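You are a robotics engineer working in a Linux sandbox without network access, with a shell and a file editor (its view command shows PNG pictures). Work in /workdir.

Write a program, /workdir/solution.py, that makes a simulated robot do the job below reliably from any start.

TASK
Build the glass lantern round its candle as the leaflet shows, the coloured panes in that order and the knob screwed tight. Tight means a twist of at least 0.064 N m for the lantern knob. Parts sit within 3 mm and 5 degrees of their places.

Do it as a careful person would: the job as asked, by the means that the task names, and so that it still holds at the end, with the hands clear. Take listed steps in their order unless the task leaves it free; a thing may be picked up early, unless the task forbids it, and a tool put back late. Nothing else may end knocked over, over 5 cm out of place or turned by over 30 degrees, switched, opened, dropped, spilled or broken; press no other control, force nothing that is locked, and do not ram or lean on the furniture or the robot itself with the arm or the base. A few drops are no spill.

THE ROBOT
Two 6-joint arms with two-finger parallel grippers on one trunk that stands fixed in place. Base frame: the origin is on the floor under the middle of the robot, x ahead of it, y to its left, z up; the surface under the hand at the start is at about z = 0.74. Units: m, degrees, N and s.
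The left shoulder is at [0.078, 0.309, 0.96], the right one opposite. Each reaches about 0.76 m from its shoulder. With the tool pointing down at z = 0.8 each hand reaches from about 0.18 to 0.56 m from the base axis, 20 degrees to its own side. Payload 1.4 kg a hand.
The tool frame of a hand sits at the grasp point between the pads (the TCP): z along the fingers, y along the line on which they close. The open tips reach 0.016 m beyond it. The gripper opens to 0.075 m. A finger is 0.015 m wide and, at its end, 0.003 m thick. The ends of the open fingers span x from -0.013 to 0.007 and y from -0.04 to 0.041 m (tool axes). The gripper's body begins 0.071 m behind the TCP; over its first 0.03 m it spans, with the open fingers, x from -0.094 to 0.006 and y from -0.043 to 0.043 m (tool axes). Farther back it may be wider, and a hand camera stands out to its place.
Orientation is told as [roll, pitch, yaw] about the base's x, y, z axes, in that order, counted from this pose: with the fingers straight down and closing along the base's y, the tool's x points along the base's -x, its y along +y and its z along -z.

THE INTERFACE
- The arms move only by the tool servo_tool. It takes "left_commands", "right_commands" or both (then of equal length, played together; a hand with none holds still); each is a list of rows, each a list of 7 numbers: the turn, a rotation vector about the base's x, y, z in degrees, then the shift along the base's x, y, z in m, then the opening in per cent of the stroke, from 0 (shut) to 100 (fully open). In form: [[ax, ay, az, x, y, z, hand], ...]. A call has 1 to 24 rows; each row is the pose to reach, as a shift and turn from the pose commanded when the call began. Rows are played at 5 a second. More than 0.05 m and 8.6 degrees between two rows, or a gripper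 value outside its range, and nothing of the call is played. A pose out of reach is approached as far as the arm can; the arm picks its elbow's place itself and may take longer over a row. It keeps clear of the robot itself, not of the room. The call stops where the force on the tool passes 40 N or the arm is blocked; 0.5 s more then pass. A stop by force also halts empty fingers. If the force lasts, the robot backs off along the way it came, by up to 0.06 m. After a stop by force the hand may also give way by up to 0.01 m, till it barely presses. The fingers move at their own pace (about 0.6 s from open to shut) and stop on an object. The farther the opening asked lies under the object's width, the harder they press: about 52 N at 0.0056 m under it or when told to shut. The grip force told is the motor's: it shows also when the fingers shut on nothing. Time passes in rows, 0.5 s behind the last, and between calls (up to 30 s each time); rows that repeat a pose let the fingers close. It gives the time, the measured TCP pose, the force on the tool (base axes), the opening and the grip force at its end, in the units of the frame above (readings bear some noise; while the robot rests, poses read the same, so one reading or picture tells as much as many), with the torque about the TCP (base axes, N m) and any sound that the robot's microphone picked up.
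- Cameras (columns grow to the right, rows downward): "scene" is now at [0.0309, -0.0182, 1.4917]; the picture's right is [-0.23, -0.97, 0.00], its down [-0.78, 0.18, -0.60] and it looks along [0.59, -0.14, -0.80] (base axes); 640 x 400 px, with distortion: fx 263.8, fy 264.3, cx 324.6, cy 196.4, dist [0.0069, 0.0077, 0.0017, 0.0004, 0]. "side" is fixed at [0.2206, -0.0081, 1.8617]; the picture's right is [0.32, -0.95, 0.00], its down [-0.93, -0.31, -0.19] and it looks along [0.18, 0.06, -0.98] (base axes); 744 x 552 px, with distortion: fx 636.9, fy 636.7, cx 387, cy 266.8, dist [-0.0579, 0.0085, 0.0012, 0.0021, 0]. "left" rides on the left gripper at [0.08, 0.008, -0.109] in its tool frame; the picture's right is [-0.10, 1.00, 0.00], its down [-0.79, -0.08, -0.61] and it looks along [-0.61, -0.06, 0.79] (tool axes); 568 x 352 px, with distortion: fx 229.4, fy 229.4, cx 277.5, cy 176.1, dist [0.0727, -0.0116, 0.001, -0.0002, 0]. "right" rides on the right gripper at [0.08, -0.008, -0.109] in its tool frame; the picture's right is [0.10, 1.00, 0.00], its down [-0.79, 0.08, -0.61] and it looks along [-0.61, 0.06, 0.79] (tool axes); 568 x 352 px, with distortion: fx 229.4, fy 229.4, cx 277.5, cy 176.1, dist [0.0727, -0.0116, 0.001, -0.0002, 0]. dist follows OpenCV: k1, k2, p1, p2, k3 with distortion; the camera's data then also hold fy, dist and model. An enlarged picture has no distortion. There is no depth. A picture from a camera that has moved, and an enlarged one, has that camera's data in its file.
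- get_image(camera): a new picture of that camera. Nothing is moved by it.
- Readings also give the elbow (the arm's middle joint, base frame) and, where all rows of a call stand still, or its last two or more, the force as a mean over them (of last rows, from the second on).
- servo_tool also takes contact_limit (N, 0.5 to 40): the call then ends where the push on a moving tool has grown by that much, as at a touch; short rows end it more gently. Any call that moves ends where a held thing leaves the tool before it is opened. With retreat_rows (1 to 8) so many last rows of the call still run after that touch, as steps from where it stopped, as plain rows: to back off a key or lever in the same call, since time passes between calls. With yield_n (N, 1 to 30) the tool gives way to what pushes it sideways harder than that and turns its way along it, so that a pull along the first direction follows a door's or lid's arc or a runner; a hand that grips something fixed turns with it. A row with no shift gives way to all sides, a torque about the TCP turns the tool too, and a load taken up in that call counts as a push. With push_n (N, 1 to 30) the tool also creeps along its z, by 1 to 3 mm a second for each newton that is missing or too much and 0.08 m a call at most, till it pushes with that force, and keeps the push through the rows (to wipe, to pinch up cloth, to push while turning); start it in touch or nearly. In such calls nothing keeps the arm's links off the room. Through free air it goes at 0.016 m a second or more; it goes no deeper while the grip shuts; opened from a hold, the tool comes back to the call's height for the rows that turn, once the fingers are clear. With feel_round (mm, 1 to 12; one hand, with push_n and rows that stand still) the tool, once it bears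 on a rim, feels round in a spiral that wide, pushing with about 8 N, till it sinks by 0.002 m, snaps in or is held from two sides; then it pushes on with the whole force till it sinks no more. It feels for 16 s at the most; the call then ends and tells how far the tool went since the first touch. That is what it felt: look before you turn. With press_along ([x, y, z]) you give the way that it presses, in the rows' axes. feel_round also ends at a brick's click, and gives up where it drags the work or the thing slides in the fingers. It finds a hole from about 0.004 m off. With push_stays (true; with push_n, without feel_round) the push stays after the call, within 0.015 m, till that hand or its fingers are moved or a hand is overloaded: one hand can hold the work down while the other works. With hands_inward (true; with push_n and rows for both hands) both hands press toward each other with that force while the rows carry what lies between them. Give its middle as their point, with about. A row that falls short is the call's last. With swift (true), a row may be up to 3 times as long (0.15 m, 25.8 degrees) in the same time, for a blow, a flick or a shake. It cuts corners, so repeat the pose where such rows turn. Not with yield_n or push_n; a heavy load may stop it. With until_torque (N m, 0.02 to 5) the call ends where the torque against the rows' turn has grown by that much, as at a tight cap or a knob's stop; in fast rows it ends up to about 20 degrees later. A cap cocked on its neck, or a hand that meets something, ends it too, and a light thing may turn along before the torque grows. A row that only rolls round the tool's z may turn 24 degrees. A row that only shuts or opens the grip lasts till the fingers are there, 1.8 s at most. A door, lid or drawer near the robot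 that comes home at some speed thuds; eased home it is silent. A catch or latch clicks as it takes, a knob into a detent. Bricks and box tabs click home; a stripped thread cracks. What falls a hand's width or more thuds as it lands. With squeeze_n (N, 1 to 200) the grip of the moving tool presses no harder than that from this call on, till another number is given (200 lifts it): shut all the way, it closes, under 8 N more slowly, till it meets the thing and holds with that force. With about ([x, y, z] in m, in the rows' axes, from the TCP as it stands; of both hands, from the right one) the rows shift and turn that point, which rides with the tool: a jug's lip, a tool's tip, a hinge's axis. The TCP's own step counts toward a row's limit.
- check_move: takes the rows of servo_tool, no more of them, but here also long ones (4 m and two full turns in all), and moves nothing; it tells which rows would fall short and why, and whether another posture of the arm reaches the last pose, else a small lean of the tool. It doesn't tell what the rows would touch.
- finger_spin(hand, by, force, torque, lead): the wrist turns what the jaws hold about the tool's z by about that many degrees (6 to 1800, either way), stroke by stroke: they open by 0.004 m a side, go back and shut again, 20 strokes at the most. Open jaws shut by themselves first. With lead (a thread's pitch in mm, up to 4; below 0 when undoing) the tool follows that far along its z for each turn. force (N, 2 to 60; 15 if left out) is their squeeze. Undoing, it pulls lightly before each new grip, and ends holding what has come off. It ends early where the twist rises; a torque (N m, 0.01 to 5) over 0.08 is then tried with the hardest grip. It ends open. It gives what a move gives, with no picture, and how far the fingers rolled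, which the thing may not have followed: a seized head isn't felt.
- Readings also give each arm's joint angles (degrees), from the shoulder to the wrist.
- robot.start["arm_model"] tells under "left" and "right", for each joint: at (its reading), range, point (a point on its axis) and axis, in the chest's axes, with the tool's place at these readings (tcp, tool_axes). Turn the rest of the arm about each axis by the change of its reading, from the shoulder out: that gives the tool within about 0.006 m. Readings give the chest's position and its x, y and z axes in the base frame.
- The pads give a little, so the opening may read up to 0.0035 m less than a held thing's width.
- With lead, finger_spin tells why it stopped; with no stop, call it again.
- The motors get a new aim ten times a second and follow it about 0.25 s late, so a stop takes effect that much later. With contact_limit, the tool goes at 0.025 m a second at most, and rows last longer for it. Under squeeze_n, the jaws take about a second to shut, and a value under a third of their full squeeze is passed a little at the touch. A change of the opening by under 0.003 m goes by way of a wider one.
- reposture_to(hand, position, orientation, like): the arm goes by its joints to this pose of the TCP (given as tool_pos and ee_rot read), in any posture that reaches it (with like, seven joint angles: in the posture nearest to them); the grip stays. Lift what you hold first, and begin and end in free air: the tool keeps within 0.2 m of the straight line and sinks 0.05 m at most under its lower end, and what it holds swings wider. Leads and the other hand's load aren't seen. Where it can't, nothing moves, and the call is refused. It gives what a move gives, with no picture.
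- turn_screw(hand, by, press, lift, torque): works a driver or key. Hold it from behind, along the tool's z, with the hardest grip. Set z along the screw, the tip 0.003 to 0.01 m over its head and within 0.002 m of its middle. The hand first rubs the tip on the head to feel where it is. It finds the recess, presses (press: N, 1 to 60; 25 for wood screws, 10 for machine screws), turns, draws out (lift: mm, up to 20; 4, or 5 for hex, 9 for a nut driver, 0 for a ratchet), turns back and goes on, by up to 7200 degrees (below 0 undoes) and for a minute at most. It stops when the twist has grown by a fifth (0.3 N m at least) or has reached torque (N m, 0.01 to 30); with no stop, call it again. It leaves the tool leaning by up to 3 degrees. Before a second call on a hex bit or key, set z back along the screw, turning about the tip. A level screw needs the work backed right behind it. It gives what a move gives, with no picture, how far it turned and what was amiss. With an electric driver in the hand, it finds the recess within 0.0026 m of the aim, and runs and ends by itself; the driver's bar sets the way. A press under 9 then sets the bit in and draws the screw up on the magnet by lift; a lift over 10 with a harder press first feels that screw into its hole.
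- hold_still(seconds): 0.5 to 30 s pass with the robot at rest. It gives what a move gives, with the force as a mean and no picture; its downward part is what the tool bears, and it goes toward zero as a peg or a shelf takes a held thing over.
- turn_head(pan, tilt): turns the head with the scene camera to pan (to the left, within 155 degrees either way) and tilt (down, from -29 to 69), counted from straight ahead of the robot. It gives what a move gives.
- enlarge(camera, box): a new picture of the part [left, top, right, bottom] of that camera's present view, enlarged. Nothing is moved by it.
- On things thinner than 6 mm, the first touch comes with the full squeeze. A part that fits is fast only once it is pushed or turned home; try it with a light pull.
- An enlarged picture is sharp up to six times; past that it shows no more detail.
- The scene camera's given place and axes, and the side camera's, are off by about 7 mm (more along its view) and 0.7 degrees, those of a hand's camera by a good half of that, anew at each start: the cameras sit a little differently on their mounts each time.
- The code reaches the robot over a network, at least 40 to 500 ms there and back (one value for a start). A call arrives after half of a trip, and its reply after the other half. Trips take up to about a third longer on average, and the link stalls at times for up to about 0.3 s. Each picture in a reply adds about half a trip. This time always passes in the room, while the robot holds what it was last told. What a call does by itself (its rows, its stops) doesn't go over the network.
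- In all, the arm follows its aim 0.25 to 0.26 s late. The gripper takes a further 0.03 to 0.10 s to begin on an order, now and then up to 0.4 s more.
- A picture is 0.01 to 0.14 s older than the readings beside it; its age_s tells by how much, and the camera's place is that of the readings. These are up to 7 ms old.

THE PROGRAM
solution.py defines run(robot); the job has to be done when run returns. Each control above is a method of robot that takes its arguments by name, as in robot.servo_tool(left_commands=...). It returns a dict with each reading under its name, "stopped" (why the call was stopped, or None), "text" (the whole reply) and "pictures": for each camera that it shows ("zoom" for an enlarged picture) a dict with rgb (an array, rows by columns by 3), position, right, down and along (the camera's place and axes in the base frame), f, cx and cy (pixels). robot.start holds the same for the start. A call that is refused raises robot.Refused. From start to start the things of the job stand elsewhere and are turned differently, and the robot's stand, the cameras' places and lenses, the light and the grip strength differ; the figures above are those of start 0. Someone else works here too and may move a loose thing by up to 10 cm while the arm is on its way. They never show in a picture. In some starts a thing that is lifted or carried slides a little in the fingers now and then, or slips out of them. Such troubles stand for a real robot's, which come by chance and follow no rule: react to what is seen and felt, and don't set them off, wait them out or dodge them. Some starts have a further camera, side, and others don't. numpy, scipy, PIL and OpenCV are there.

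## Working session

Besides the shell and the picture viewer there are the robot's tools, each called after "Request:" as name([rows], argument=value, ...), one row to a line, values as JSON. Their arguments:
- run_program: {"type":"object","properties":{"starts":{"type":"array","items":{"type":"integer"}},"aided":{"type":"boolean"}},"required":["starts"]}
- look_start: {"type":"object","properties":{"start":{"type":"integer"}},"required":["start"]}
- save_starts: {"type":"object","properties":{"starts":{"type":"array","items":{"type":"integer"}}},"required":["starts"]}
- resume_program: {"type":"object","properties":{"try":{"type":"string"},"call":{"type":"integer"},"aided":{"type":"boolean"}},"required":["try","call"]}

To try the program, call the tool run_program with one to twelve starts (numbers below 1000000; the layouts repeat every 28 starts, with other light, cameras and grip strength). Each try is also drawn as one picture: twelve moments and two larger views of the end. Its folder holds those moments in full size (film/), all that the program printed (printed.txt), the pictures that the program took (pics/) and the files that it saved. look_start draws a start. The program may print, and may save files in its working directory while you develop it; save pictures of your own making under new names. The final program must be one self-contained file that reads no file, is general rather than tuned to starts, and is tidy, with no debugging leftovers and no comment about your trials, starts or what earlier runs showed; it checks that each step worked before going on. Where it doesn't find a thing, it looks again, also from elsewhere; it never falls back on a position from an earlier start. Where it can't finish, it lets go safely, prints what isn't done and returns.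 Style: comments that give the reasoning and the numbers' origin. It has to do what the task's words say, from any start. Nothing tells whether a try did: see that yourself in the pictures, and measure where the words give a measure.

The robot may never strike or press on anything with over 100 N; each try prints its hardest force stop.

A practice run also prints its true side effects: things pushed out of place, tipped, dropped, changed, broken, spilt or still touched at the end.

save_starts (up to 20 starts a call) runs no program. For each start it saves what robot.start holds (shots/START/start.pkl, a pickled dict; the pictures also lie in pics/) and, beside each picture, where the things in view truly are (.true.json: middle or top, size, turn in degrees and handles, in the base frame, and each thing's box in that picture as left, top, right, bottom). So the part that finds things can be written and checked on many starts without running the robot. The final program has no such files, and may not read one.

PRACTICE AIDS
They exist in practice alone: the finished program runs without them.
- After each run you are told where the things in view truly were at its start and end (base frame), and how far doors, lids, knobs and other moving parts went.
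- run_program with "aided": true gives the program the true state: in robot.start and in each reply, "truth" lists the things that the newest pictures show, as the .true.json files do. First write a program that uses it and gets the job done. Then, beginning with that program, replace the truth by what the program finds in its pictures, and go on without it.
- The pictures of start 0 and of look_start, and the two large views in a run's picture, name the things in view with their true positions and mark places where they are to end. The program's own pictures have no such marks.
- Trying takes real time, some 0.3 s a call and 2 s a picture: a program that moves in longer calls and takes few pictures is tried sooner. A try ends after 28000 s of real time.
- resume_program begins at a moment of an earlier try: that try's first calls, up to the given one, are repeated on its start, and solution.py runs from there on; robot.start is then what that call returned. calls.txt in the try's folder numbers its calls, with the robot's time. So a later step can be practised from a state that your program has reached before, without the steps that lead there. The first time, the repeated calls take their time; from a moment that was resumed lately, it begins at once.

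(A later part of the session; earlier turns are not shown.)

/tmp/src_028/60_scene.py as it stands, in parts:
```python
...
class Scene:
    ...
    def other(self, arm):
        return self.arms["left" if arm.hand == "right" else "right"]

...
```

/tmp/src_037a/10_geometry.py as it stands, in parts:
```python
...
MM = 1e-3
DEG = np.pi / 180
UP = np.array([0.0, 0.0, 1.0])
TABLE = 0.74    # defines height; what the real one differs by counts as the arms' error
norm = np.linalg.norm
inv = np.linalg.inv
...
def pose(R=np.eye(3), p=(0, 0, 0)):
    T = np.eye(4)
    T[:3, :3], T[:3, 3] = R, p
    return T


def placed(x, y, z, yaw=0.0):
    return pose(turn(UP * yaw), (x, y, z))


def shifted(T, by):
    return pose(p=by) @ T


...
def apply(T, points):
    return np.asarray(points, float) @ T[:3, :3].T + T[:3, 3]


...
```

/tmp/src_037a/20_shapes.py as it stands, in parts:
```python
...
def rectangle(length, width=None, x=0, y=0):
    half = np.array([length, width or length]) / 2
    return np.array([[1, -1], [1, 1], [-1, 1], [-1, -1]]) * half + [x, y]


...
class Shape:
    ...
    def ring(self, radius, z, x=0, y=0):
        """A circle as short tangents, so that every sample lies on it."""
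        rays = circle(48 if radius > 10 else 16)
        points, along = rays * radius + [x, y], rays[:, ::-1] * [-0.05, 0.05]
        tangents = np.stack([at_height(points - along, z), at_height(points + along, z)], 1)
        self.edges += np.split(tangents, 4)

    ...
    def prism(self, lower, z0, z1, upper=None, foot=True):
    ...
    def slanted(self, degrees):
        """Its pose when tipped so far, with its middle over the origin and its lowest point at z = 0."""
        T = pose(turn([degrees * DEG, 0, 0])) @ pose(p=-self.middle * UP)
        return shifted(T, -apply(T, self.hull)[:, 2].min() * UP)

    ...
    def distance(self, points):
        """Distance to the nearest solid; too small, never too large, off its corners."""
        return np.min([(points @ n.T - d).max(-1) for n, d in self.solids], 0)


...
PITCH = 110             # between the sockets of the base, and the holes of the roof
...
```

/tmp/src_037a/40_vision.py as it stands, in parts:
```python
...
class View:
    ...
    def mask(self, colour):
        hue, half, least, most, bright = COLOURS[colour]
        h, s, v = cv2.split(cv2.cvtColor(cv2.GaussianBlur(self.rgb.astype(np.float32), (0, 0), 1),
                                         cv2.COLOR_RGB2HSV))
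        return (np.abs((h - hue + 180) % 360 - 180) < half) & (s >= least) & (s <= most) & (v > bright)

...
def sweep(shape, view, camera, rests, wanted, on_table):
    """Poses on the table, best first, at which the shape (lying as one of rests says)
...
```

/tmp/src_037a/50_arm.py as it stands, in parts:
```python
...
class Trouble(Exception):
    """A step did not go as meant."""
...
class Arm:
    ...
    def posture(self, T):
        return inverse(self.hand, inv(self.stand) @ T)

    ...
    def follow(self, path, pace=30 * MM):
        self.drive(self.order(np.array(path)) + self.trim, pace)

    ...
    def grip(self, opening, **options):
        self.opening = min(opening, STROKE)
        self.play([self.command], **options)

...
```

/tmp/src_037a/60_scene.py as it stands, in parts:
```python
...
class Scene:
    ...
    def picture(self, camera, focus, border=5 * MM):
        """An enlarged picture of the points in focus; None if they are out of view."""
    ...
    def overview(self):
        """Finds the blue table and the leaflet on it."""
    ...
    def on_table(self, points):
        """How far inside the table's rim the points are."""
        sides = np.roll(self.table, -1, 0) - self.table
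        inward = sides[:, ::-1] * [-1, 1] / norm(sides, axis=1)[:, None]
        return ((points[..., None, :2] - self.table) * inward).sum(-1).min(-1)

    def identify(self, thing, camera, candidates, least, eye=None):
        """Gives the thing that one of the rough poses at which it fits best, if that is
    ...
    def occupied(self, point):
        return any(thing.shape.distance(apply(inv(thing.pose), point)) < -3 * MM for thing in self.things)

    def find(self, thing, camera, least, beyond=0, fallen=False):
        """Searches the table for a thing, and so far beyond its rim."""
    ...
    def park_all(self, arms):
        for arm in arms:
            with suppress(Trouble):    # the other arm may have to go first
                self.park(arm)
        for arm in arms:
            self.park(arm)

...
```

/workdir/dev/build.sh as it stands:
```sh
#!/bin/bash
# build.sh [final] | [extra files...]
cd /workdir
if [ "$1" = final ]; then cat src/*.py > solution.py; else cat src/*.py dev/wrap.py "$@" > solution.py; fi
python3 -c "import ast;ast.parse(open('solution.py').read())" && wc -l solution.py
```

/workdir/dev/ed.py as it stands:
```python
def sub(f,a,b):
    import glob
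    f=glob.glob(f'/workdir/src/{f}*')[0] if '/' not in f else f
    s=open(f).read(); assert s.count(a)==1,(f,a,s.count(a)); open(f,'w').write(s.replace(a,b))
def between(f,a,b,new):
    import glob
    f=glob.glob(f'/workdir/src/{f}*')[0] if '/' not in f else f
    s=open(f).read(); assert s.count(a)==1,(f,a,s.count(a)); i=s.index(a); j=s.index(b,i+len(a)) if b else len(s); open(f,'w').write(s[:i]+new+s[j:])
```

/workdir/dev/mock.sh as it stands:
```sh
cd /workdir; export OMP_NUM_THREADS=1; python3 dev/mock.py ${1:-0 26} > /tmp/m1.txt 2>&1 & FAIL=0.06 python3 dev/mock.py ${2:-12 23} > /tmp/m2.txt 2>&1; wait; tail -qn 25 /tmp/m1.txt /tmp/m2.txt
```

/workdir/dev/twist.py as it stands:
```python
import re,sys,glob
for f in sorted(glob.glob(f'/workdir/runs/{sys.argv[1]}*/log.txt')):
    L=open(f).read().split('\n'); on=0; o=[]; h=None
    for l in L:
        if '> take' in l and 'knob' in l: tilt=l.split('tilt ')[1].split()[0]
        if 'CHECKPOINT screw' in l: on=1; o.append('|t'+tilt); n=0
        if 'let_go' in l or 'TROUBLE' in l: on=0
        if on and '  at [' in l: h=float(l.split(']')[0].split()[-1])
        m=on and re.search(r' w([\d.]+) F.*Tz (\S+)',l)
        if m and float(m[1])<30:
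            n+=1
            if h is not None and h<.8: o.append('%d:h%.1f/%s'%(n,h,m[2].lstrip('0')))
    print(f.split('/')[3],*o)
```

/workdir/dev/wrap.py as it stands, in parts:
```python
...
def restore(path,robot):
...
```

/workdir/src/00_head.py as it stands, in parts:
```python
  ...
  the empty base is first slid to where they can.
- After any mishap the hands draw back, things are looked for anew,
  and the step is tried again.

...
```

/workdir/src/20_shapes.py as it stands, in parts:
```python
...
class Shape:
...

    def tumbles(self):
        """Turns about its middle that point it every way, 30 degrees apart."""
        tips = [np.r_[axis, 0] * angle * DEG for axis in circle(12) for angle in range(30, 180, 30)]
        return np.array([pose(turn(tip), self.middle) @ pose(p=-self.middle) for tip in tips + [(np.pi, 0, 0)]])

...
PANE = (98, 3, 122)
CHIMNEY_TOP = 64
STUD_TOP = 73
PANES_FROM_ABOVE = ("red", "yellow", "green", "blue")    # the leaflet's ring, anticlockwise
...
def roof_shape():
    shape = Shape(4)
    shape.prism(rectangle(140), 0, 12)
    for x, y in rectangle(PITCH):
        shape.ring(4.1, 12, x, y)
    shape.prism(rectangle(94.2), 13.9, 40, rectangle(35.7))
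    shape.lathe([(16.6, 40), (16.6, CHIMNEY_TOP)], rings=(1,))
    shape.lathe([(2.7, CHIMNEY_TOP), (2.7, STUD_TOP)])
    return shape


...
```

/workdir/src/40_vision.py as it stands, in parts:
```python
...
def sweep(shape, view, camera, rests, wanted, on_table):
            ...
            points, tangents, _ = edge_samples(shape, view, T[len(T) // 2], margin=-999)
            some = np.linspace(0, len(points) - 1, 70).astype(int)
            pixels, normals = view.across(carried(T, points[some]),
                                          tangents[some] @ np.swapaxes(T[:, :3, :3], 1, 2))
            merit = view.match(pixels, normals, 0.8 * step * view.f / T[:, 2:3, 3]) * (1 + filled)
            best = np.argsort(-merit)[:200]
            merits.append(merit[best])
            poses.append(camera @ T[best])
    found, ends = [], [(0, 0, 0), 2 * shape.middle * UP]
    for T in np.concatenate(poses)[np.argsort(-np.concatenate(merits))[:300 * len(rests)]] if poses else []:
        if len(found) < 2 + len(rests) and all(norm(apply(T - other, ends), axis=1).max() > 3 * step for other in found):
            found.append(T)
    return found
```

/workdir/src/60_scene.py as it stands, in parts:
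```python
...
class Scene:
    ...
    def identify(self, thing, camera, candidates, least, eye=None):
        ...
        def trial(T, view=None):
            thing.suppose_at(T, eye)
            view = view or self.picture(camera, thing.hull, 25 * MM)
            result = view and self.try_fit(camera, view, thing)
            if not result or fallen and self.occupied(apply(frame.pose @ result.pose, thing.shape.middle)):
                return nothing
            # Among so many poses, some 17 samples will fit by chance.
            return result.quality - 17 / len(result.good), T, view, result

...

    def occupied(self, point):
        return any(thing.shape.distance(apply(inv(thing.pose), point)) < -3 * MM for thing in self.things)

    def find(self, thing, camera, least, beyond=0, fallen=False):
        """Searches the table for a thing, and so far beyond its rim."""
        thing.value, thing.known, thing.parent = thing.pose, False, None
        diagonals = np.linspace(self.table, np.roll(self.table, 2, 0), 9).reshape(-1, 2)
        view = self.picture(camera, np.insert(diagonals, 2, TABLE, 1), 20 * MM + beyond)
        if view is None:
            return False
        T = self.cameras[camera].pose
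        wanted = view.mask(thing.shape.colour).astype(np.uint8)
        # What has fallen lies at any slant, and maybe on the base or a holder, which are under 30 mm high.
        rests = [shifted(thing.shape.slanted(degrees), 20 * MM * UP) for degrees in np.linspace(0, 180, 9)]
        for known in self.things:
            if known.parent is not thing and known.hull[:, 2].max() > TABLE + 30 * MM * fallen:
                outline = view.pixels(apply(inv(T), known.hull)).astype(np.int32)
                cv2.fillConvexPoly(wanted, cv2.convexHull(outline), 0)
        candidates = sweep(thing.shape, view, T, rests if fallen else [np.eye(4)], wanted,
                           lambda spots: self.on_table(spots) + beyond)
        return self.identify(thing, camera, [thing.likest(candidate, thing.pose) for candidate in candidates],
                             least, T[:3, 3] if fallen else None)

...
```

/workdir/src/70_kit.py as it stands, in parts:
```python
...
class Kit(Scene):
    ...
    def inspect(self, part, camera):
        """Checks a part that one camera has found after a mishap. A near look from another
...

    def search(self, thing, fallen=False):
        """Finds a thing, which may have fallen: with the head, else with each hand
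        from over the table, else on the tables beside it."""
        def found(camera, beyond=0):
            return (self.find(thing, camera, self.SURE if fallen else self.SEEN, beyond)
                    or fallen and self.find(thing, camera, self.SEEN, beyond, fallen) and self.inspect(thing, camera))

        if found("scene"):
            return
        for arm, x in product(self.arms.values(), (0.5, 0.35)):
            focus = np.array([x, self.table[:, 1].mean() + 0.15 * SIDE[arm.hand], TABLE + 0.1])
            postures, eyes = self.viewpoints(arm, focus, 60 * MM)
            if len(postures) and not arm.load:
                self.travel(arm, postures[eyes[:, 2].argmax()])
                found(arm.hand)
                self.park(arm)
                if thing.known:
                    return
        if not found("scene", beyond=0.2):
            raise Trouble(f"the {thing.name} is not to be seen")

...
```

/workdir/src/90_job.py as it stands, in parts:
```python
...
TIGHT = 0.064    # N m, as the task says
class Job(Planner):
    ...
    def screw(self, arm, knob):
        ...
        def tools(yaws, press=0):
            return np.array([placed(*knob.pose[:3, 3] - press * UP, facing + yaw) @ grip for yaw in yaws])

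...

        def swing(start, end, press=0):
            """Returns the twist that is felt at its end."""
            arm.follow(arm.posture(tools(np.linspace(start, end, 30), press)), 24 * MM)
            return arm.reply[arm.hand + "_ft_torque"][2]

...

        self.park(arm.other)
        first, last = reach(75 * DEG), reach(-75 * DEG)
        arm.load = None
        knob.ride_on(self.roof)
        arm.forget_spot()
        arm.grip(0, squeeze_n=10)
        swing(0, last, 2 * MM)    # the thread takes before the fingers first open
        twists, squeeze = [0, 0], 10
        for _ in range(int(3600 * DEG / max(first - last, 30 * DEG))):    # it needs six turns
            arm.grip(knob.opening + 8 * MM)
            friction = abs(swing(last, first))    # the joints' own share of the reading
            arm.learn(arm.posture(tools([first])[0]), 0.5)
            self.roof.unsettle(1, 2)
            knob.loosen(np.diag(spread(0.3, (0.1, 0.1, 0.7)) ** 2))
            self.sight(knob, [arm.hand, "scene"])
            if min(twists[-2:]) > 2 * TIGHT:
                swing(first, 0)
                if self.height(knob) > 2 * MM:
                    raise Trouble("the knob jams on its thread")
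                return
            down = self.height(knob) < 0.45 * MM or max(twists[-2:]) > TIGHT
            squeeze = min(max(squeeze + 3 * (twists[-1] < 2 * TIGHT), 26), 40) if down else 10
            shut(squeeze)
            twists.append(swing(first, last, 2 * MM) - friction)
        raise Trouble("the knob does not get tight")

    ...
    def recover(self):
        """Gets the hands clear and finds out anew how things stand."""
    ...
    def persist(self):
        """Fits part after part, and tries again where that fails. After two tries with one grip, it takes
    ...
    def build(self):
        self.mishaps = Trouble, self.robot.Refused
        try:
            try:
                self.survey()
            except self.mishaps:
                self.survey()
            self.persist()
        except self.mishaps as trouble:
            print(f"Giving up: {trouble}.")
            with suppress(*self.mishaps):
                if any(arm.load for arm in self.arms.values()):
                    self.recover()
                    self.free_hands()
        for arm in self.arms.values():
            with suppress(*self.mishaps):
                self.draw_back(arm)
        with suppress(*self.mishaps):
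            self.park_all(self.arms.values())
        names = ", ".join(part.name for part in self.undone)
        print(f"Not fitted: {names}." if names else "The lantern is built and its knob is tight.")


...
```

View /tmp/v.png

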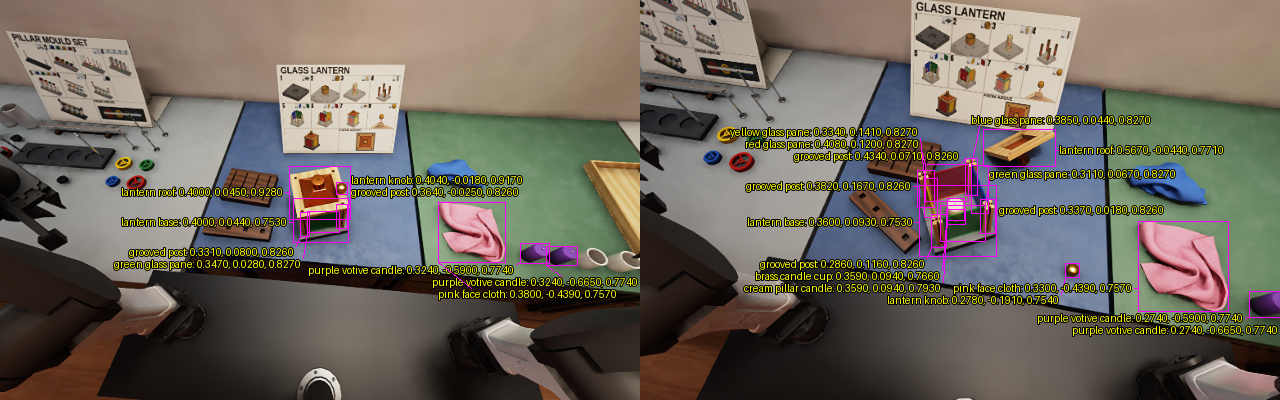

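```bash
cd /workdir; cat > /tmp/e7.py <<'EOF'
exec(open('/workdir/dev/ed.py').read())
sub('20','''    def tumbles(self):''','''    def rests(self, height):
        """Its poses at any slant, from upright to upside down, on something so high."""
        return [shifted(self.slanted(degrees), height * UP) for degrees in np.linspace(0, 180, 9)]

    def tumbles(self):''')
sub('60','''        # What has fallen lies at any slant, and maybe on the base or a holder, which are under 30 mm high.
        rests = [shifted(thing.shape.slanted(degrees), 20 * MM * UP) for degrees in np.linspace(0, 180, 9)]
''','''        # What has fallen may lie on the base or a holder, which are under 30 mm high.
        rests = thing.shape.rests(20 * MM) if fallen else [np.eye(4)]
''')
sub('60','''        candidates = sweep(thing.shape, view, T, rests if fallen else [np.eye(4)], wanted,
                           lambda spots: self.on_table(spots) + beyond)
''','''        candidates = sweep(thing.shape, view, T, rests, wanted, lambda spots: self.on_table(spots) + beyond)
''')
sub('70','''    def search(self, thing, fallen=False):
        """Finds a thing, which may have fallen: with the head, else with each hand
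        from over the table, else on the tables beside it."""''','''    def find_on_roof(self, part):
        """What falls over the lantern may come to rest on the roof's rim."""
        roof, T = self.roof, self.cameras["scene"].pose
        view, centre = self.picture("scene", roof.hull, 30 * MM), apply(roof.pose, ROOF_RIM * MM * UP)
        candidates = view and sweep(part.shape, view, T, part.shape.rests(centre[2] - TABLE),
                                    view.mask(part.shape.colour), lambda spots: on_rim(spots - centre))
        return self.identify(part, "scene", candidates or [], self.SEEN, T[:3, 3]) and self.inspect(part, "scene")

    def search(self, thing, fallen=False):
        """Finds a thing, which may have fallen: with the head, else with each hand
        from over the table, else on the tables beside it."""''')
sub('70','''        roof, T = self.roof, self.cameras["scene"].pose
''','''        def on_rim(offsets):    # its free band runs from 47 to 70 mm from the middle
            return 14 * MM - np.abs(np.abs(offsets @ roof.pose[:3, :2]).max(1) - 58 * MM)

        roof, T = self.roof, self.cameras["scene"].pose
''')
sub('70','''        if found("scene"):
            return''','''        if found("scene") or self.roof.seated and thing is self.knob and self.find_on_roof(thing):
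            return''')
sub('20','CHIMNEY_TOP = 64\n','ROOF_RIM = 12           # heights from the roof\'s underside\nCHIMNEY_TOP = 64\n')
sub('20','''    shape.prism(rectangle(140), 0, 12)
    for x, y in rectangle(PITCH):
        shape.ring(4.1, 12, x, y)''','''    shape.prism(rectangle(140), 0, ROOF_RIM)
    for x, y in rectangle(PITCH):
        shape.ring(4.1, ROOF_RIM, x, y)''')
sub('90','''        twists, squeeze = [0, 0], 10
''','''        twists, squeeze, end = [0, 0], 10, last
''')
sub('90','''            friction = abs(swing(last, first))''','''            friction = abs(swing(end, first))''')
sub('90','''            twists.append(swing(first, last, 2 * MM) - friction)''','''            # Slipping pads creep off a tight knob, so the stroke that confirms it is short.
            end = max(last, first - 60 * DEG) if twists[-1] > 2 * TIGHT else last
            twists.append(swing(first, end, 2 * MM) - friction)''')
sub('90','''        def swing(start, end, press=0):
            """Returns the twist that is felt at its end."""
            arm.follow(arm.posture(tools(np.linspace(start, end, 30), press)), 24 * MM)''','''        def swing(start, stop, press=0):
            """Returns the twist that is felt at its end."""
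            arm.follow(arm.posture(tools(np.linspace(start, stop, 30), press)), 24 * MM)''')
EOF
python3 /tmp/e7.py; cat > /tmp/x_res.py <<'EOF'
def main(robot):
    J=restore('/workdir/runs/037_start172/dbg/ck0588.pkl',robot)
    J.recover(); J.persist(); J.park_all(J.arms.values()); print(J.undone)
EOF
bash dev/build.sh /tmp/x_res.py; sed -n 586,590p runs/037_start172/calls.txt | cut -c1-150
```

```text
2456 solution.py
586 1162.1 s enlarge
587 1162.7 s enlarge
588 1169.1 s servo_tool
589 1170.6 s servo_tool
590 1171.8 s servo_tool
```

Request:
resume_program(try="037_start172", call=588)

```text
start 172: the program ran to its end; ended at 1212 s after 33 calls; force stops 0; side effects: none; picture: runs/038_start172/film.png
truly, at the start (base frame, m): lantern base middle [0.484, 0.106, 0.753], turned -96.0 degrees; grooved post middle [0.332, 0.376, 0.824], turned -92.0 degrees; grooved post middle [0.331, 0.322, 0.824], turned -92.0 degrees; grooved post middle [0.329, 0.268, 0.824], turned -92.0 degrees; grooved post middle [0.327, 0.214, 0.824], turned -92.0 degrees; red glass pane middle [0.485, 0.277, 0.809], turned -5.0 degrees; yellow glass pane middle [0.492, 0.357, 0.809], turned -5.0 degrees; green glass pane middle [0.482, 0.235, 0.809], turned -5.0 degrees; blue glass pane middle [0.489, 0.315, 0.809], turned -5.0 degrees; brass candle cup middle [0.35, 0.145, 0.756], turned 173.0 degrees; cream pillar candle middle [0.325, -0.222, 0.778], turned -162.0 degrees; lantern roof middle [0.513, -0.113, 0.776], turned 19.0 degrees; lantern knob middle [0.319, -0.155, 0.754], turned -167.0 degrees; post holder middle [0.33, 0.295, 0.752], turned -92.0 degrees; pane holder middle [0.487, 0.296, 0.754], turned -95.0 degrees
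truly, at the end (base frame, m): lantern base middle [0.4, 0.044, 0.753], turned -73.0 degrees; grooved post middle [0.436, 0.113, 0.826], turned -73.0 degrees; grooved post middle [0.469, 0.008, 0.826], turned -163.0 degrees; grooved post middle [0.331, 0.08, 0.826], turned -163.0 degrees; grooved post middle [0.364, -0.025, 0.826], turned -163.0 degrees; red glass pane middle [0.452, 0.06, 0.827], turned -73.0 degrees; yellow glass pane middle [0.383, 0.097, 0.827], turned 17.0 degrees; green glass pane middle [0.347, 0.028, 0.827], turned -73.0 degrees; blue glass pane middle [0.416, -0.009, 0.827], turned 18.0 degrees; brass candle cup middle [0.399, 0.045, 0.766], turned -120.0 degrees; cream pillar candle middle [0.4, 0.044, 0.793], turned 118.0 degrees; lantern roof middle [0.4, 0.045, 0.928], turned 17.0 degrees; lantern knob middle [0.404, -0.018, 0.917], turned -125.0 degrees; purple votive candle middle [0.324, -0.59, 0.774], turned -90.0 degrees; purple votive candle middle [0.324, -0.665, 0.774], turned -90.0 degrees; pink face cloth middle [0.38, -0.439, 0.757], its own corners [[0.374, -0.348, 0.743], [0.341, -0.463, 0.743], [0.45, -0.467, 0.753], [0.472, -0.351, 0.743]], 42% lying open
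CRASH                 ~~~~~~~~^^^^^^^
  File "solution.py", line 1496, in <lambda>
    view.mask(part.shape.colour), lambda spots: on_rim(spots - centre))
                                                       ~~~~~~^~~~~~~~
ValueError: operands could not be broadcast together with shapes (73125,2) (3,)
```

```bash
cd /workdir; python3 - <<'EOF'
exec(open('/workdir/dev/ed.py').read())
between('70','    def find_on_roof(','    def search(','''    def find_on_roof(self, part):
        """What falls over the lantern may come to rest on the roof's rim, 47 to 70 mm from its middle."""
        rim, head = self.roof.pose @ placed(0, 0, ROOF_RIM * MM), self.cameras["scene"].pose

        def on_rim(spots):
            return 14 * MM - np.abs(np.abs((spots - rim[:2, 3]) @ rim[:2, :2]).max(1) - 58 * MM)

        view, shape = self.picture("scene", self.roof.hull, 30 * MM), part.shape
        poses = view and sweep(shape, view, head, shape.rests(rim[2, 3] - TABLE), view.mask(shape.colour), on_rim)
        return self.identify(part, "scene", poses or [], self.SEEN, head[:3, 3]) and self.inspect(part, "scene")

''')
sub('90','self.mishaps = Trouble, self.robot.Refused','self.mishaps = Trouble, self.robot.Refused, np.linalg.LinAlgError')
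EOF
bash dev/build.sh /tmp/x_res.py
```

```text
2456 solution.py
```

Request:
resume_program(try="037_start172", call=588)

```text
start 172: the program ran to its end; ended at 1783 s after 249 calls; force stops 0; side effects: none; picture: runs/039_start172/film.png
truly, at the start (base frame, m): lantern base middle [0.484, 0.106, 0.753], turned -96.0 degrees; grooved post middle [0.332, 0.376, 0.824], turned -92.0 degrees; grooved post middle [0.331, 0.322, 0.824], turned -92.0 degrees; grooved post middle [0.329, 0.268, 0.824], turned -92.0 degrees; grooved post middle [0.327, 0.214, 0.824], turned -92.0 degrees; red glass pane middle [0.485, 0.277, 0.809], turned -5.0 degrees; yellow glass pane middle [0.492, 0.357, 0.809], turned -5.0 degrees; green glass pane middle [0.482, 0.235, 0.809], turned -5.0 degrees; blue glass pane middle [0.489, 0.315, 0.809], turned -5.0 degrees; brass candle cup middle [0.35, 0.145, 0.756], turned 173.0 degrees; cream pillar candle middle [0.325, -0.222, 0.778], turned -162.0 degrees; lantern roof middle [0.513, -0.113, 0.776], turned 19.0 degrees; lantern knob middle [0.319, -0.155, 0.754], turned -167.0 degrees; post holder middle [0.33, 0.295, 0.752], turned -92.0 degrees; pane holder middle [0.487, 0.296, 0.754], turned -95.0 degrees
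truly, at the end (base frame, m): lantern base middle [0.4, 0.044, 0.753], turned -73.0 degrees; grooved post middle [0.437, 0.113, 0.826], turned -73.0 degrees; grooved post middle [0.469, 0.007, 0.826], turned -163.0 degrees; grooved post middle [0.331, 0.081, 0.826], turned -163.0 degrees; grooved post middle [0.363, -0.025, 0.826], turned -163.0 degrees; red glass pane middle [0.453, 0.059, 0.827], turned -74.0 degrees; yellow glass pane middle [0.384, 0.097, 0.827], turned 16.0 degrees; green glass pane middle [0.347, 0.028, 0.827], turned -74.0 degrees; blue glass pane middle [0.416, -0.009, 0.827], turned 16.0 degrees; brass candle cup middle [0.399, 0.045, 0.766], turned -120.0 degrees; cream pillar candle middle [0.4, 0.044, 0.793], turned 118.0 degrees; lantern roof middle [0.4, 0.044, 0.928], turned 16.0 degrees; lantern knob middle [0.4, 0.044, 0.969], turned -111.0 degrees; purple votive candle middle [0.324, -0.59, 0.774], turned -90.0 degrees; purple votive candle middle [0.324, -0.665, 0.774], turned -90.0 degrees; pink face cloth middle [0.38, -0.439, 0.757], its own corners [[0.374, -0.348, 0.743], [0.341, -0.463, 0.743], [0.45, -0.467, 0.753], [0.472, -0.351, 0.743]], 42% lying open
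[]
```

```bash
cd /workdir; cp -r src /tmp/src_039; grep -E "CHECKPOINT|TROUBLE|ROBOT|> take|identify" runs/039_start172/log.txt | cut -c1-170; python3 dev/twist.py 039; awk '{ if (length($0)>120) print FILENAME": "FNR": "length($0)}' src/*.py; python3 -m pyflakes --version; bash dev/build.sh final; python3 - <<'EOF'
import ast,re,collections
s=open('/workdir/solution.py').read(); t=ast.parse(s)
words=collections.Counter(re.findall(r'[A-Za-z_]\w*',re.sub(r'#.*','',s)))
for n in ast.walk(t):
    if isinstance(n,(ast.FunctionDef,ast.ClassDef)) and words[n.name]<2: print('unused',n.name)
    if isinstance(n,ast.Name) and isinstance(n.ctx,ast.Store) and words[n.id]<2: print('unused var',n.id)
    if isinstance(n,ast.Attribute) and isinstance(n.ctx,ast.Store) and words[n.attr]<2: print('unused attr',n.attr)
    if isinstance(n,ast.FunctionDef):
        st={x.id for x in ast.walk(n) if isinstance(x,ast.Name) and isinstance(x.ctx,ast.Store)}|{a.arg for a in n.args.args}
        ld={x.id for x in ast.walk(n) if isinstance(x,ast.Name) and isinstance(x.ctx,ast.Load)}
        if st-ld-{'_','self'}: print(n.name,st-ld-{'_','self'})
EOF
```

```text
588 t0 CHECKPOINT recover
595 t1172   identify scene knob 0.63  [] False []
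600 t1183   identify scene knob 0.63  ['0.00/134'] False []
605 t1183   identify scene knob 0.63  ['0.41/158', '0.38/157', '0.49/43'] False []
617 t1183   identify scene knob 0.5 fallen ['0.70/196', '0.70/182', '0.69/194', '0.68/196'] True [450. 211. 833.] [-0.08 -0.93 -0.37] []
619 t1206   identify left knob 0.63 fallen ['0.62/221', '0.60/154', '0.58/167', '0.56/200'] False []
632 t1214   identify scene knob 0.5 fallen ['0.84/129', '0.79/159', '0.81/124', '0.78/126'] True [394.  -5. 918.] [-0.04 -0.01  1.  ] []
635 t1234   identify left knob 0.63 fallen ['0.94/129', '0.93/128', '0.90/128', '0.73/143'] True [395.  -5. 917.] [ 0.01 -0.01  1.  ] []
637 t1245 CHECKPOINT fit_part knob
638 t1245 > take right knob ease 1.00 tilt 35 pad [ 0.55  0.15 16.82] q [ 22.  34.  -3. -35.  36. -98.]
658 t1300 > take left knob ease 0.86 tilt 30 pad [-0.  0. 16.] q [-54.  60. -23. -47.  28.  67.]
672 t1342 CHECKPOINT enter left knob
691 t1373 CHECKPOINT screw left knob
039_start172 |t30 20:h0.5/.0 21:h0.2/.12 22:h-0.1/.39 23:h-0.1/.4
src/40_vision.py: 206: 121
2310 solution.py
unused run
python3.13: No module named pyflakes
```

```bash
cd /workdir; python3 - <<'EOF'
exec(open('/workdir/dev/ed.py').read())
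sub('60','''            if not result or fallen and self.occupied(apply(frame.pose @ result.pose, thing.shape.middle)):''','''            if not result or fallen and not self.can_lie(thing, frame.pose @ result.pose):''')
between('60','    def occupied(','    def find(','''    def can_lie(self, thing, T):
        """Whether at T it is neither inside another thing nor in mid-air; one picture tells range to 25 mm."""
        middle = apply(T, thing.shape.middle)
        gap = min((other.shape.distance(apply(inv(other.pose), middle)) for other in self.things), default=1)
        return gap > -3 * MM and min(gap, middle[2] - TABLE) < thing.shape.radius + 25 * MM

''')
sub('40','''    found, ends = [], [(0, 0, 0), 2 * shape.middle * UP]
    for T in np.concatenate(poses)[np.argsort(-np.concatenate(merits))[:300 * len(rests)]] if poses else []:
        if len(found) < 2 + len(rests) and all(norm(apply(T - other, ends), axis=1).max() > 3 * step for other in found):
            found.append(T)
    return found
''','''    found, ends = [], [(0, 0, 0), 2 * shape.middle * UP]
    for T in np.concatenate(poses)[np.argsort(-np.concatenate(merits))[:300 * len(rests)]] if poses else []:
        if all(norm(apply(T - other, ends), axis=1).max() > 3 * step for other in found):
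            found.append(T)
        if len(found) == 2 + len(rests):
            break
    return found
''')
sub('00','''- After any mishap the hands draw back, things are looked for anew,
  and the step is tried again.''','''- After any mishap the hands draw back, things are looked for anew, what has
  fallen is set upright, and the step is tried again, if need be with another grip.''')
EOF
ls runs | head -12; ls runs/001*/pics runs/002*/pics 2>/dev/null | head -30; ls *.png /tmp/*leaf* 2>/dev/null
```

```text
003_start0
005_start0
006_start0
006_start17
006_start4
007_start0
007_start17
008_start17
009_start17
010_start0
011_start28
011_start29
```

```bash
cd /workdir; cat > /tmp/x_leaf.py <<'EOF'
def main(robot):
    J=Job(robot); J.park_all(J.arms.values()); J.overview()
    H=J.leaflet.pose
    for k,(y0,y1,z0,z1) in enumerate([(-210,210,0,265),(-210,20,0,110)]):
        P=apply(H,np.array([(-67+134*z/265,y,z) for y in (y0,y1) for z in (z0,z1)])*MM)
        cv2.imwrite(f'leaf{k}.png',J.picture('scene',P).rgb[...,::-1])
EOF
bash dev/build.sh /tmp/x_leaf.py
```

```text
2464 solution.py
```

Request:
run_program(starts=[987654])

```text
start 987654: the program ran to its end; ended at 10 s after 7 calls; force stops 0; side effects: none; picture: runs/040_start987654/film.png
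truly, at the start (base frame, m): lantern base middle [0.546, 0.054, 0.753], turned 63.0 degrees; grooved post middle [0.389, 0.251, 0.824], turned -94.0 degrees; grooved post middle [0.385, 0.197, 0.824], turned -94.0 degrees; grooved post middle [0.381, 0.144, 0.824], turned -94.0 degrees; grooved post middle [0.378, 0.09, 0.824], turned -94.0 degrees; red glass pane middle [0.614, 0.259, 0.809], turned -18.0 degrees; yellow glass pane middle [0.638, 0.335, 0.809], turned -18.0 degrees; green glass pane middle [0.601, 0.219, 0.809], turned -18.0 degrees; blue glass pane middle [0.625, 0.295, 0.809], turned -18.0 degrees; brass candle cup middle [0.376, -0.214, 0.756], turned -29.0 degrees; cream pillar candle middle [0.403, 0.006, 0.778], turned -107.0 degrees; lantern roof middle [0.532, -0.16, 0.776], turned 67.0 degrees; lantern knob middle [0.343, -0.079, 0.754], turned 144.0 degrees; post holder middle [0.383, 0.17, 0.752], turned -94.0 degrees; pink face cloth middle [0.43, -0.439, 0.757], its own corners [[0.424, -0.348, 0.743], [0.391, -0.463, 0.743], [0.5, -0.467, 0.753], [0.522, -0.351, 0.743]], 42% lying open; red centring cap middle [0.524, 0.7, 0.747], turned -90.0 degrees
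truly, at the end (base frame, m): lantern base middle [0.546, 0.054, 0.753], turned 63.0 degrees; grooved post middle [0.389, 0.251, 0.824], turned -94.0 degrees; grooved post middle [0.385, 0.197, 0.824], turned -94.0 degrees; grooved post middle [0.381, 0.144, 0.824], turned -94.0 degrees; grooved post middle [0.378, 0.09, 0.824], turned -94.0 degrees; red glass pane middle [0.614, 0.259, 0.809], turned -18.0 degrees; yellow glass pane middle [0.638, 0.335, 0.809], turned -18.0 degrees; green glass pane middle [0.601, 0.219, 0.809], turned -18.0 degrees; blue glass pane middle [0.625, 0.295, 0.809], turned -18.0 degrees; brass candle cup middle [0.376, -0.214, 0.756], turned -29.0 degrees; cream pillar candle middle [0.403, 0.006, 0.778], turned -107.0 degrees; lantern roof middle [0.532, -0.16, 0.776], turned 67.0 degrees; lantern knob middle [0.343, -0.079, 0.754], turned 144.0 degrees; purple votive candle middle [0.374, -0.59, 0.774], turned -90.0 degrees; purple votive candle middle [0.374, -0.665, 0.774], turned -90.0 degrees; pink face cloth middle [0.43, -0.439, 0.757], its own corners [[0.424, -0.348, 0.743], [0.391, -0.463, 0.743], [0.5, -0.467, 0.753], [0.522, -0.351, 0.743]], 42% lying open
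```

```bash
cd /workdir; bash dev/build.sh final; python3 -c "
import cv2,numpy as np
a=[cv2.imread('runs/040_start987654/leaf%d.png'%k) for k in (0,1)]
cv2.imwrite('/tmp/v.png',np.vstack([cv2.resize(x,(1120,700),interpolation=cv2.INTER_CUBIC) for x in a]))"
```

```text
2315 solution.py
```

View /tmp/v.png

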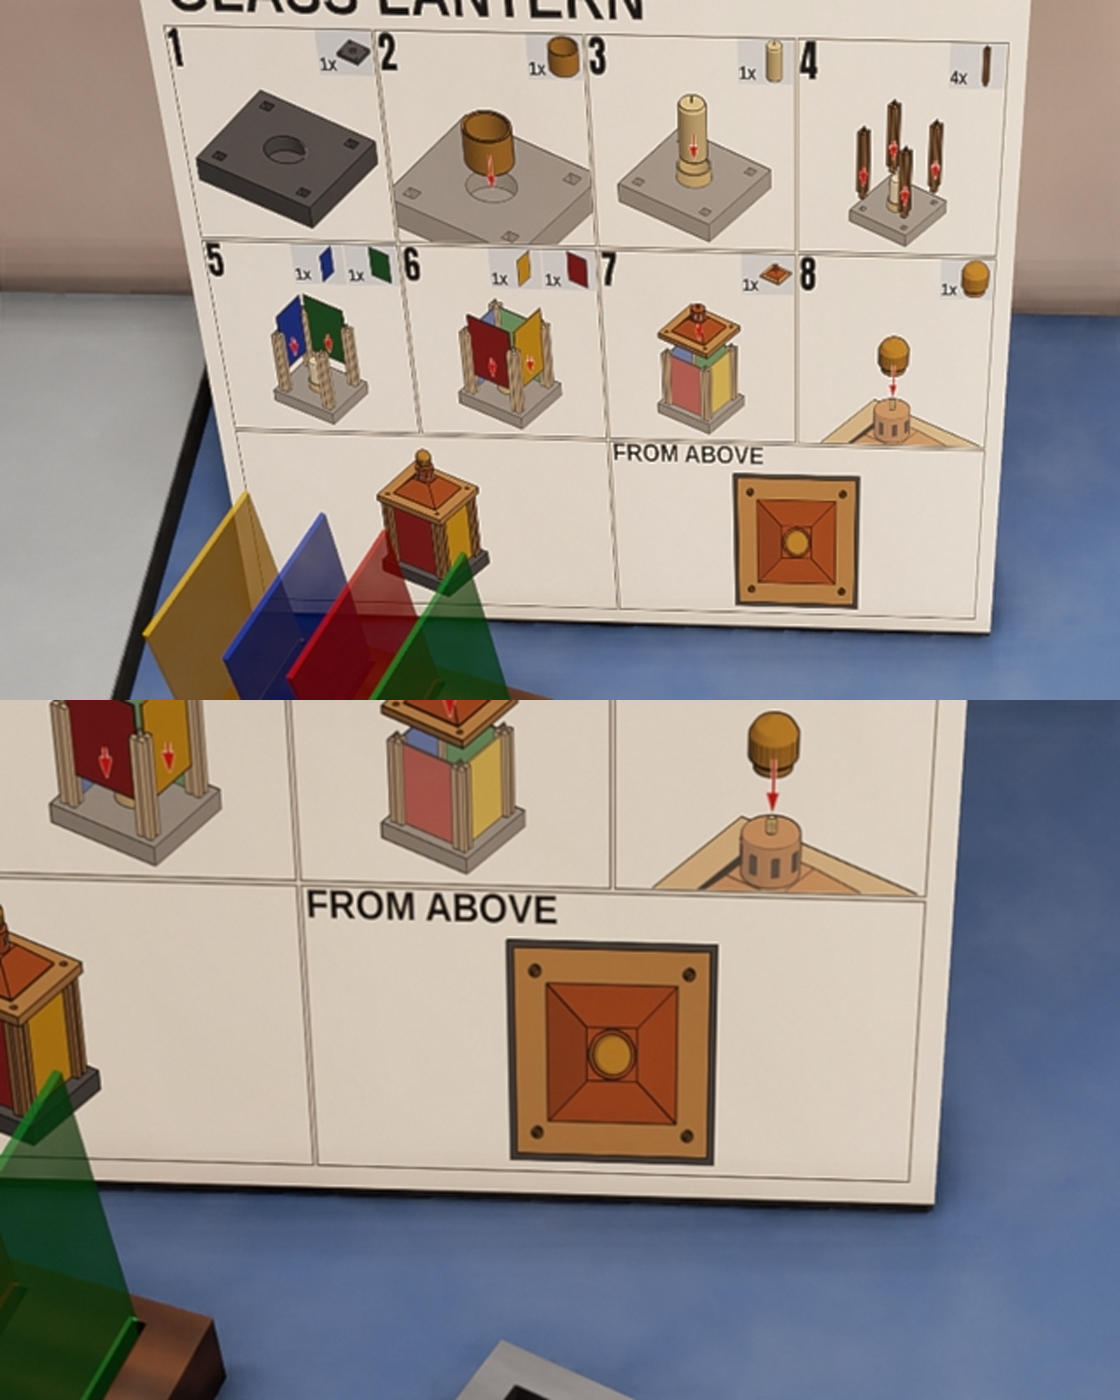

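```bash
cd /workdir; python3 - <<'EOF'
exec(open('/workdir/dev/ed.py').read())
sub('90','''                    raise Trouble("the knob jams on its thread")
                return
''','''                    raise Trouble("the knob jams on its thread")
                print(f"The knob has taken a twist of {min(twists[-2:]):.2f} N m.")
                return
''')
EOF
bash dev/build.sh; bash dev/mock.sh 26 12 | tail -4; bash dev/build.sh final; cp -r src /tmp/src_041
```

```text
2459 solution.py
At the knob: something has been moved.
The knob has taken a twist of 0.25 N m.
The lantern is built and its knob is tight.
12 calls 301 t 887 cpu 25
2316 solution.py
```

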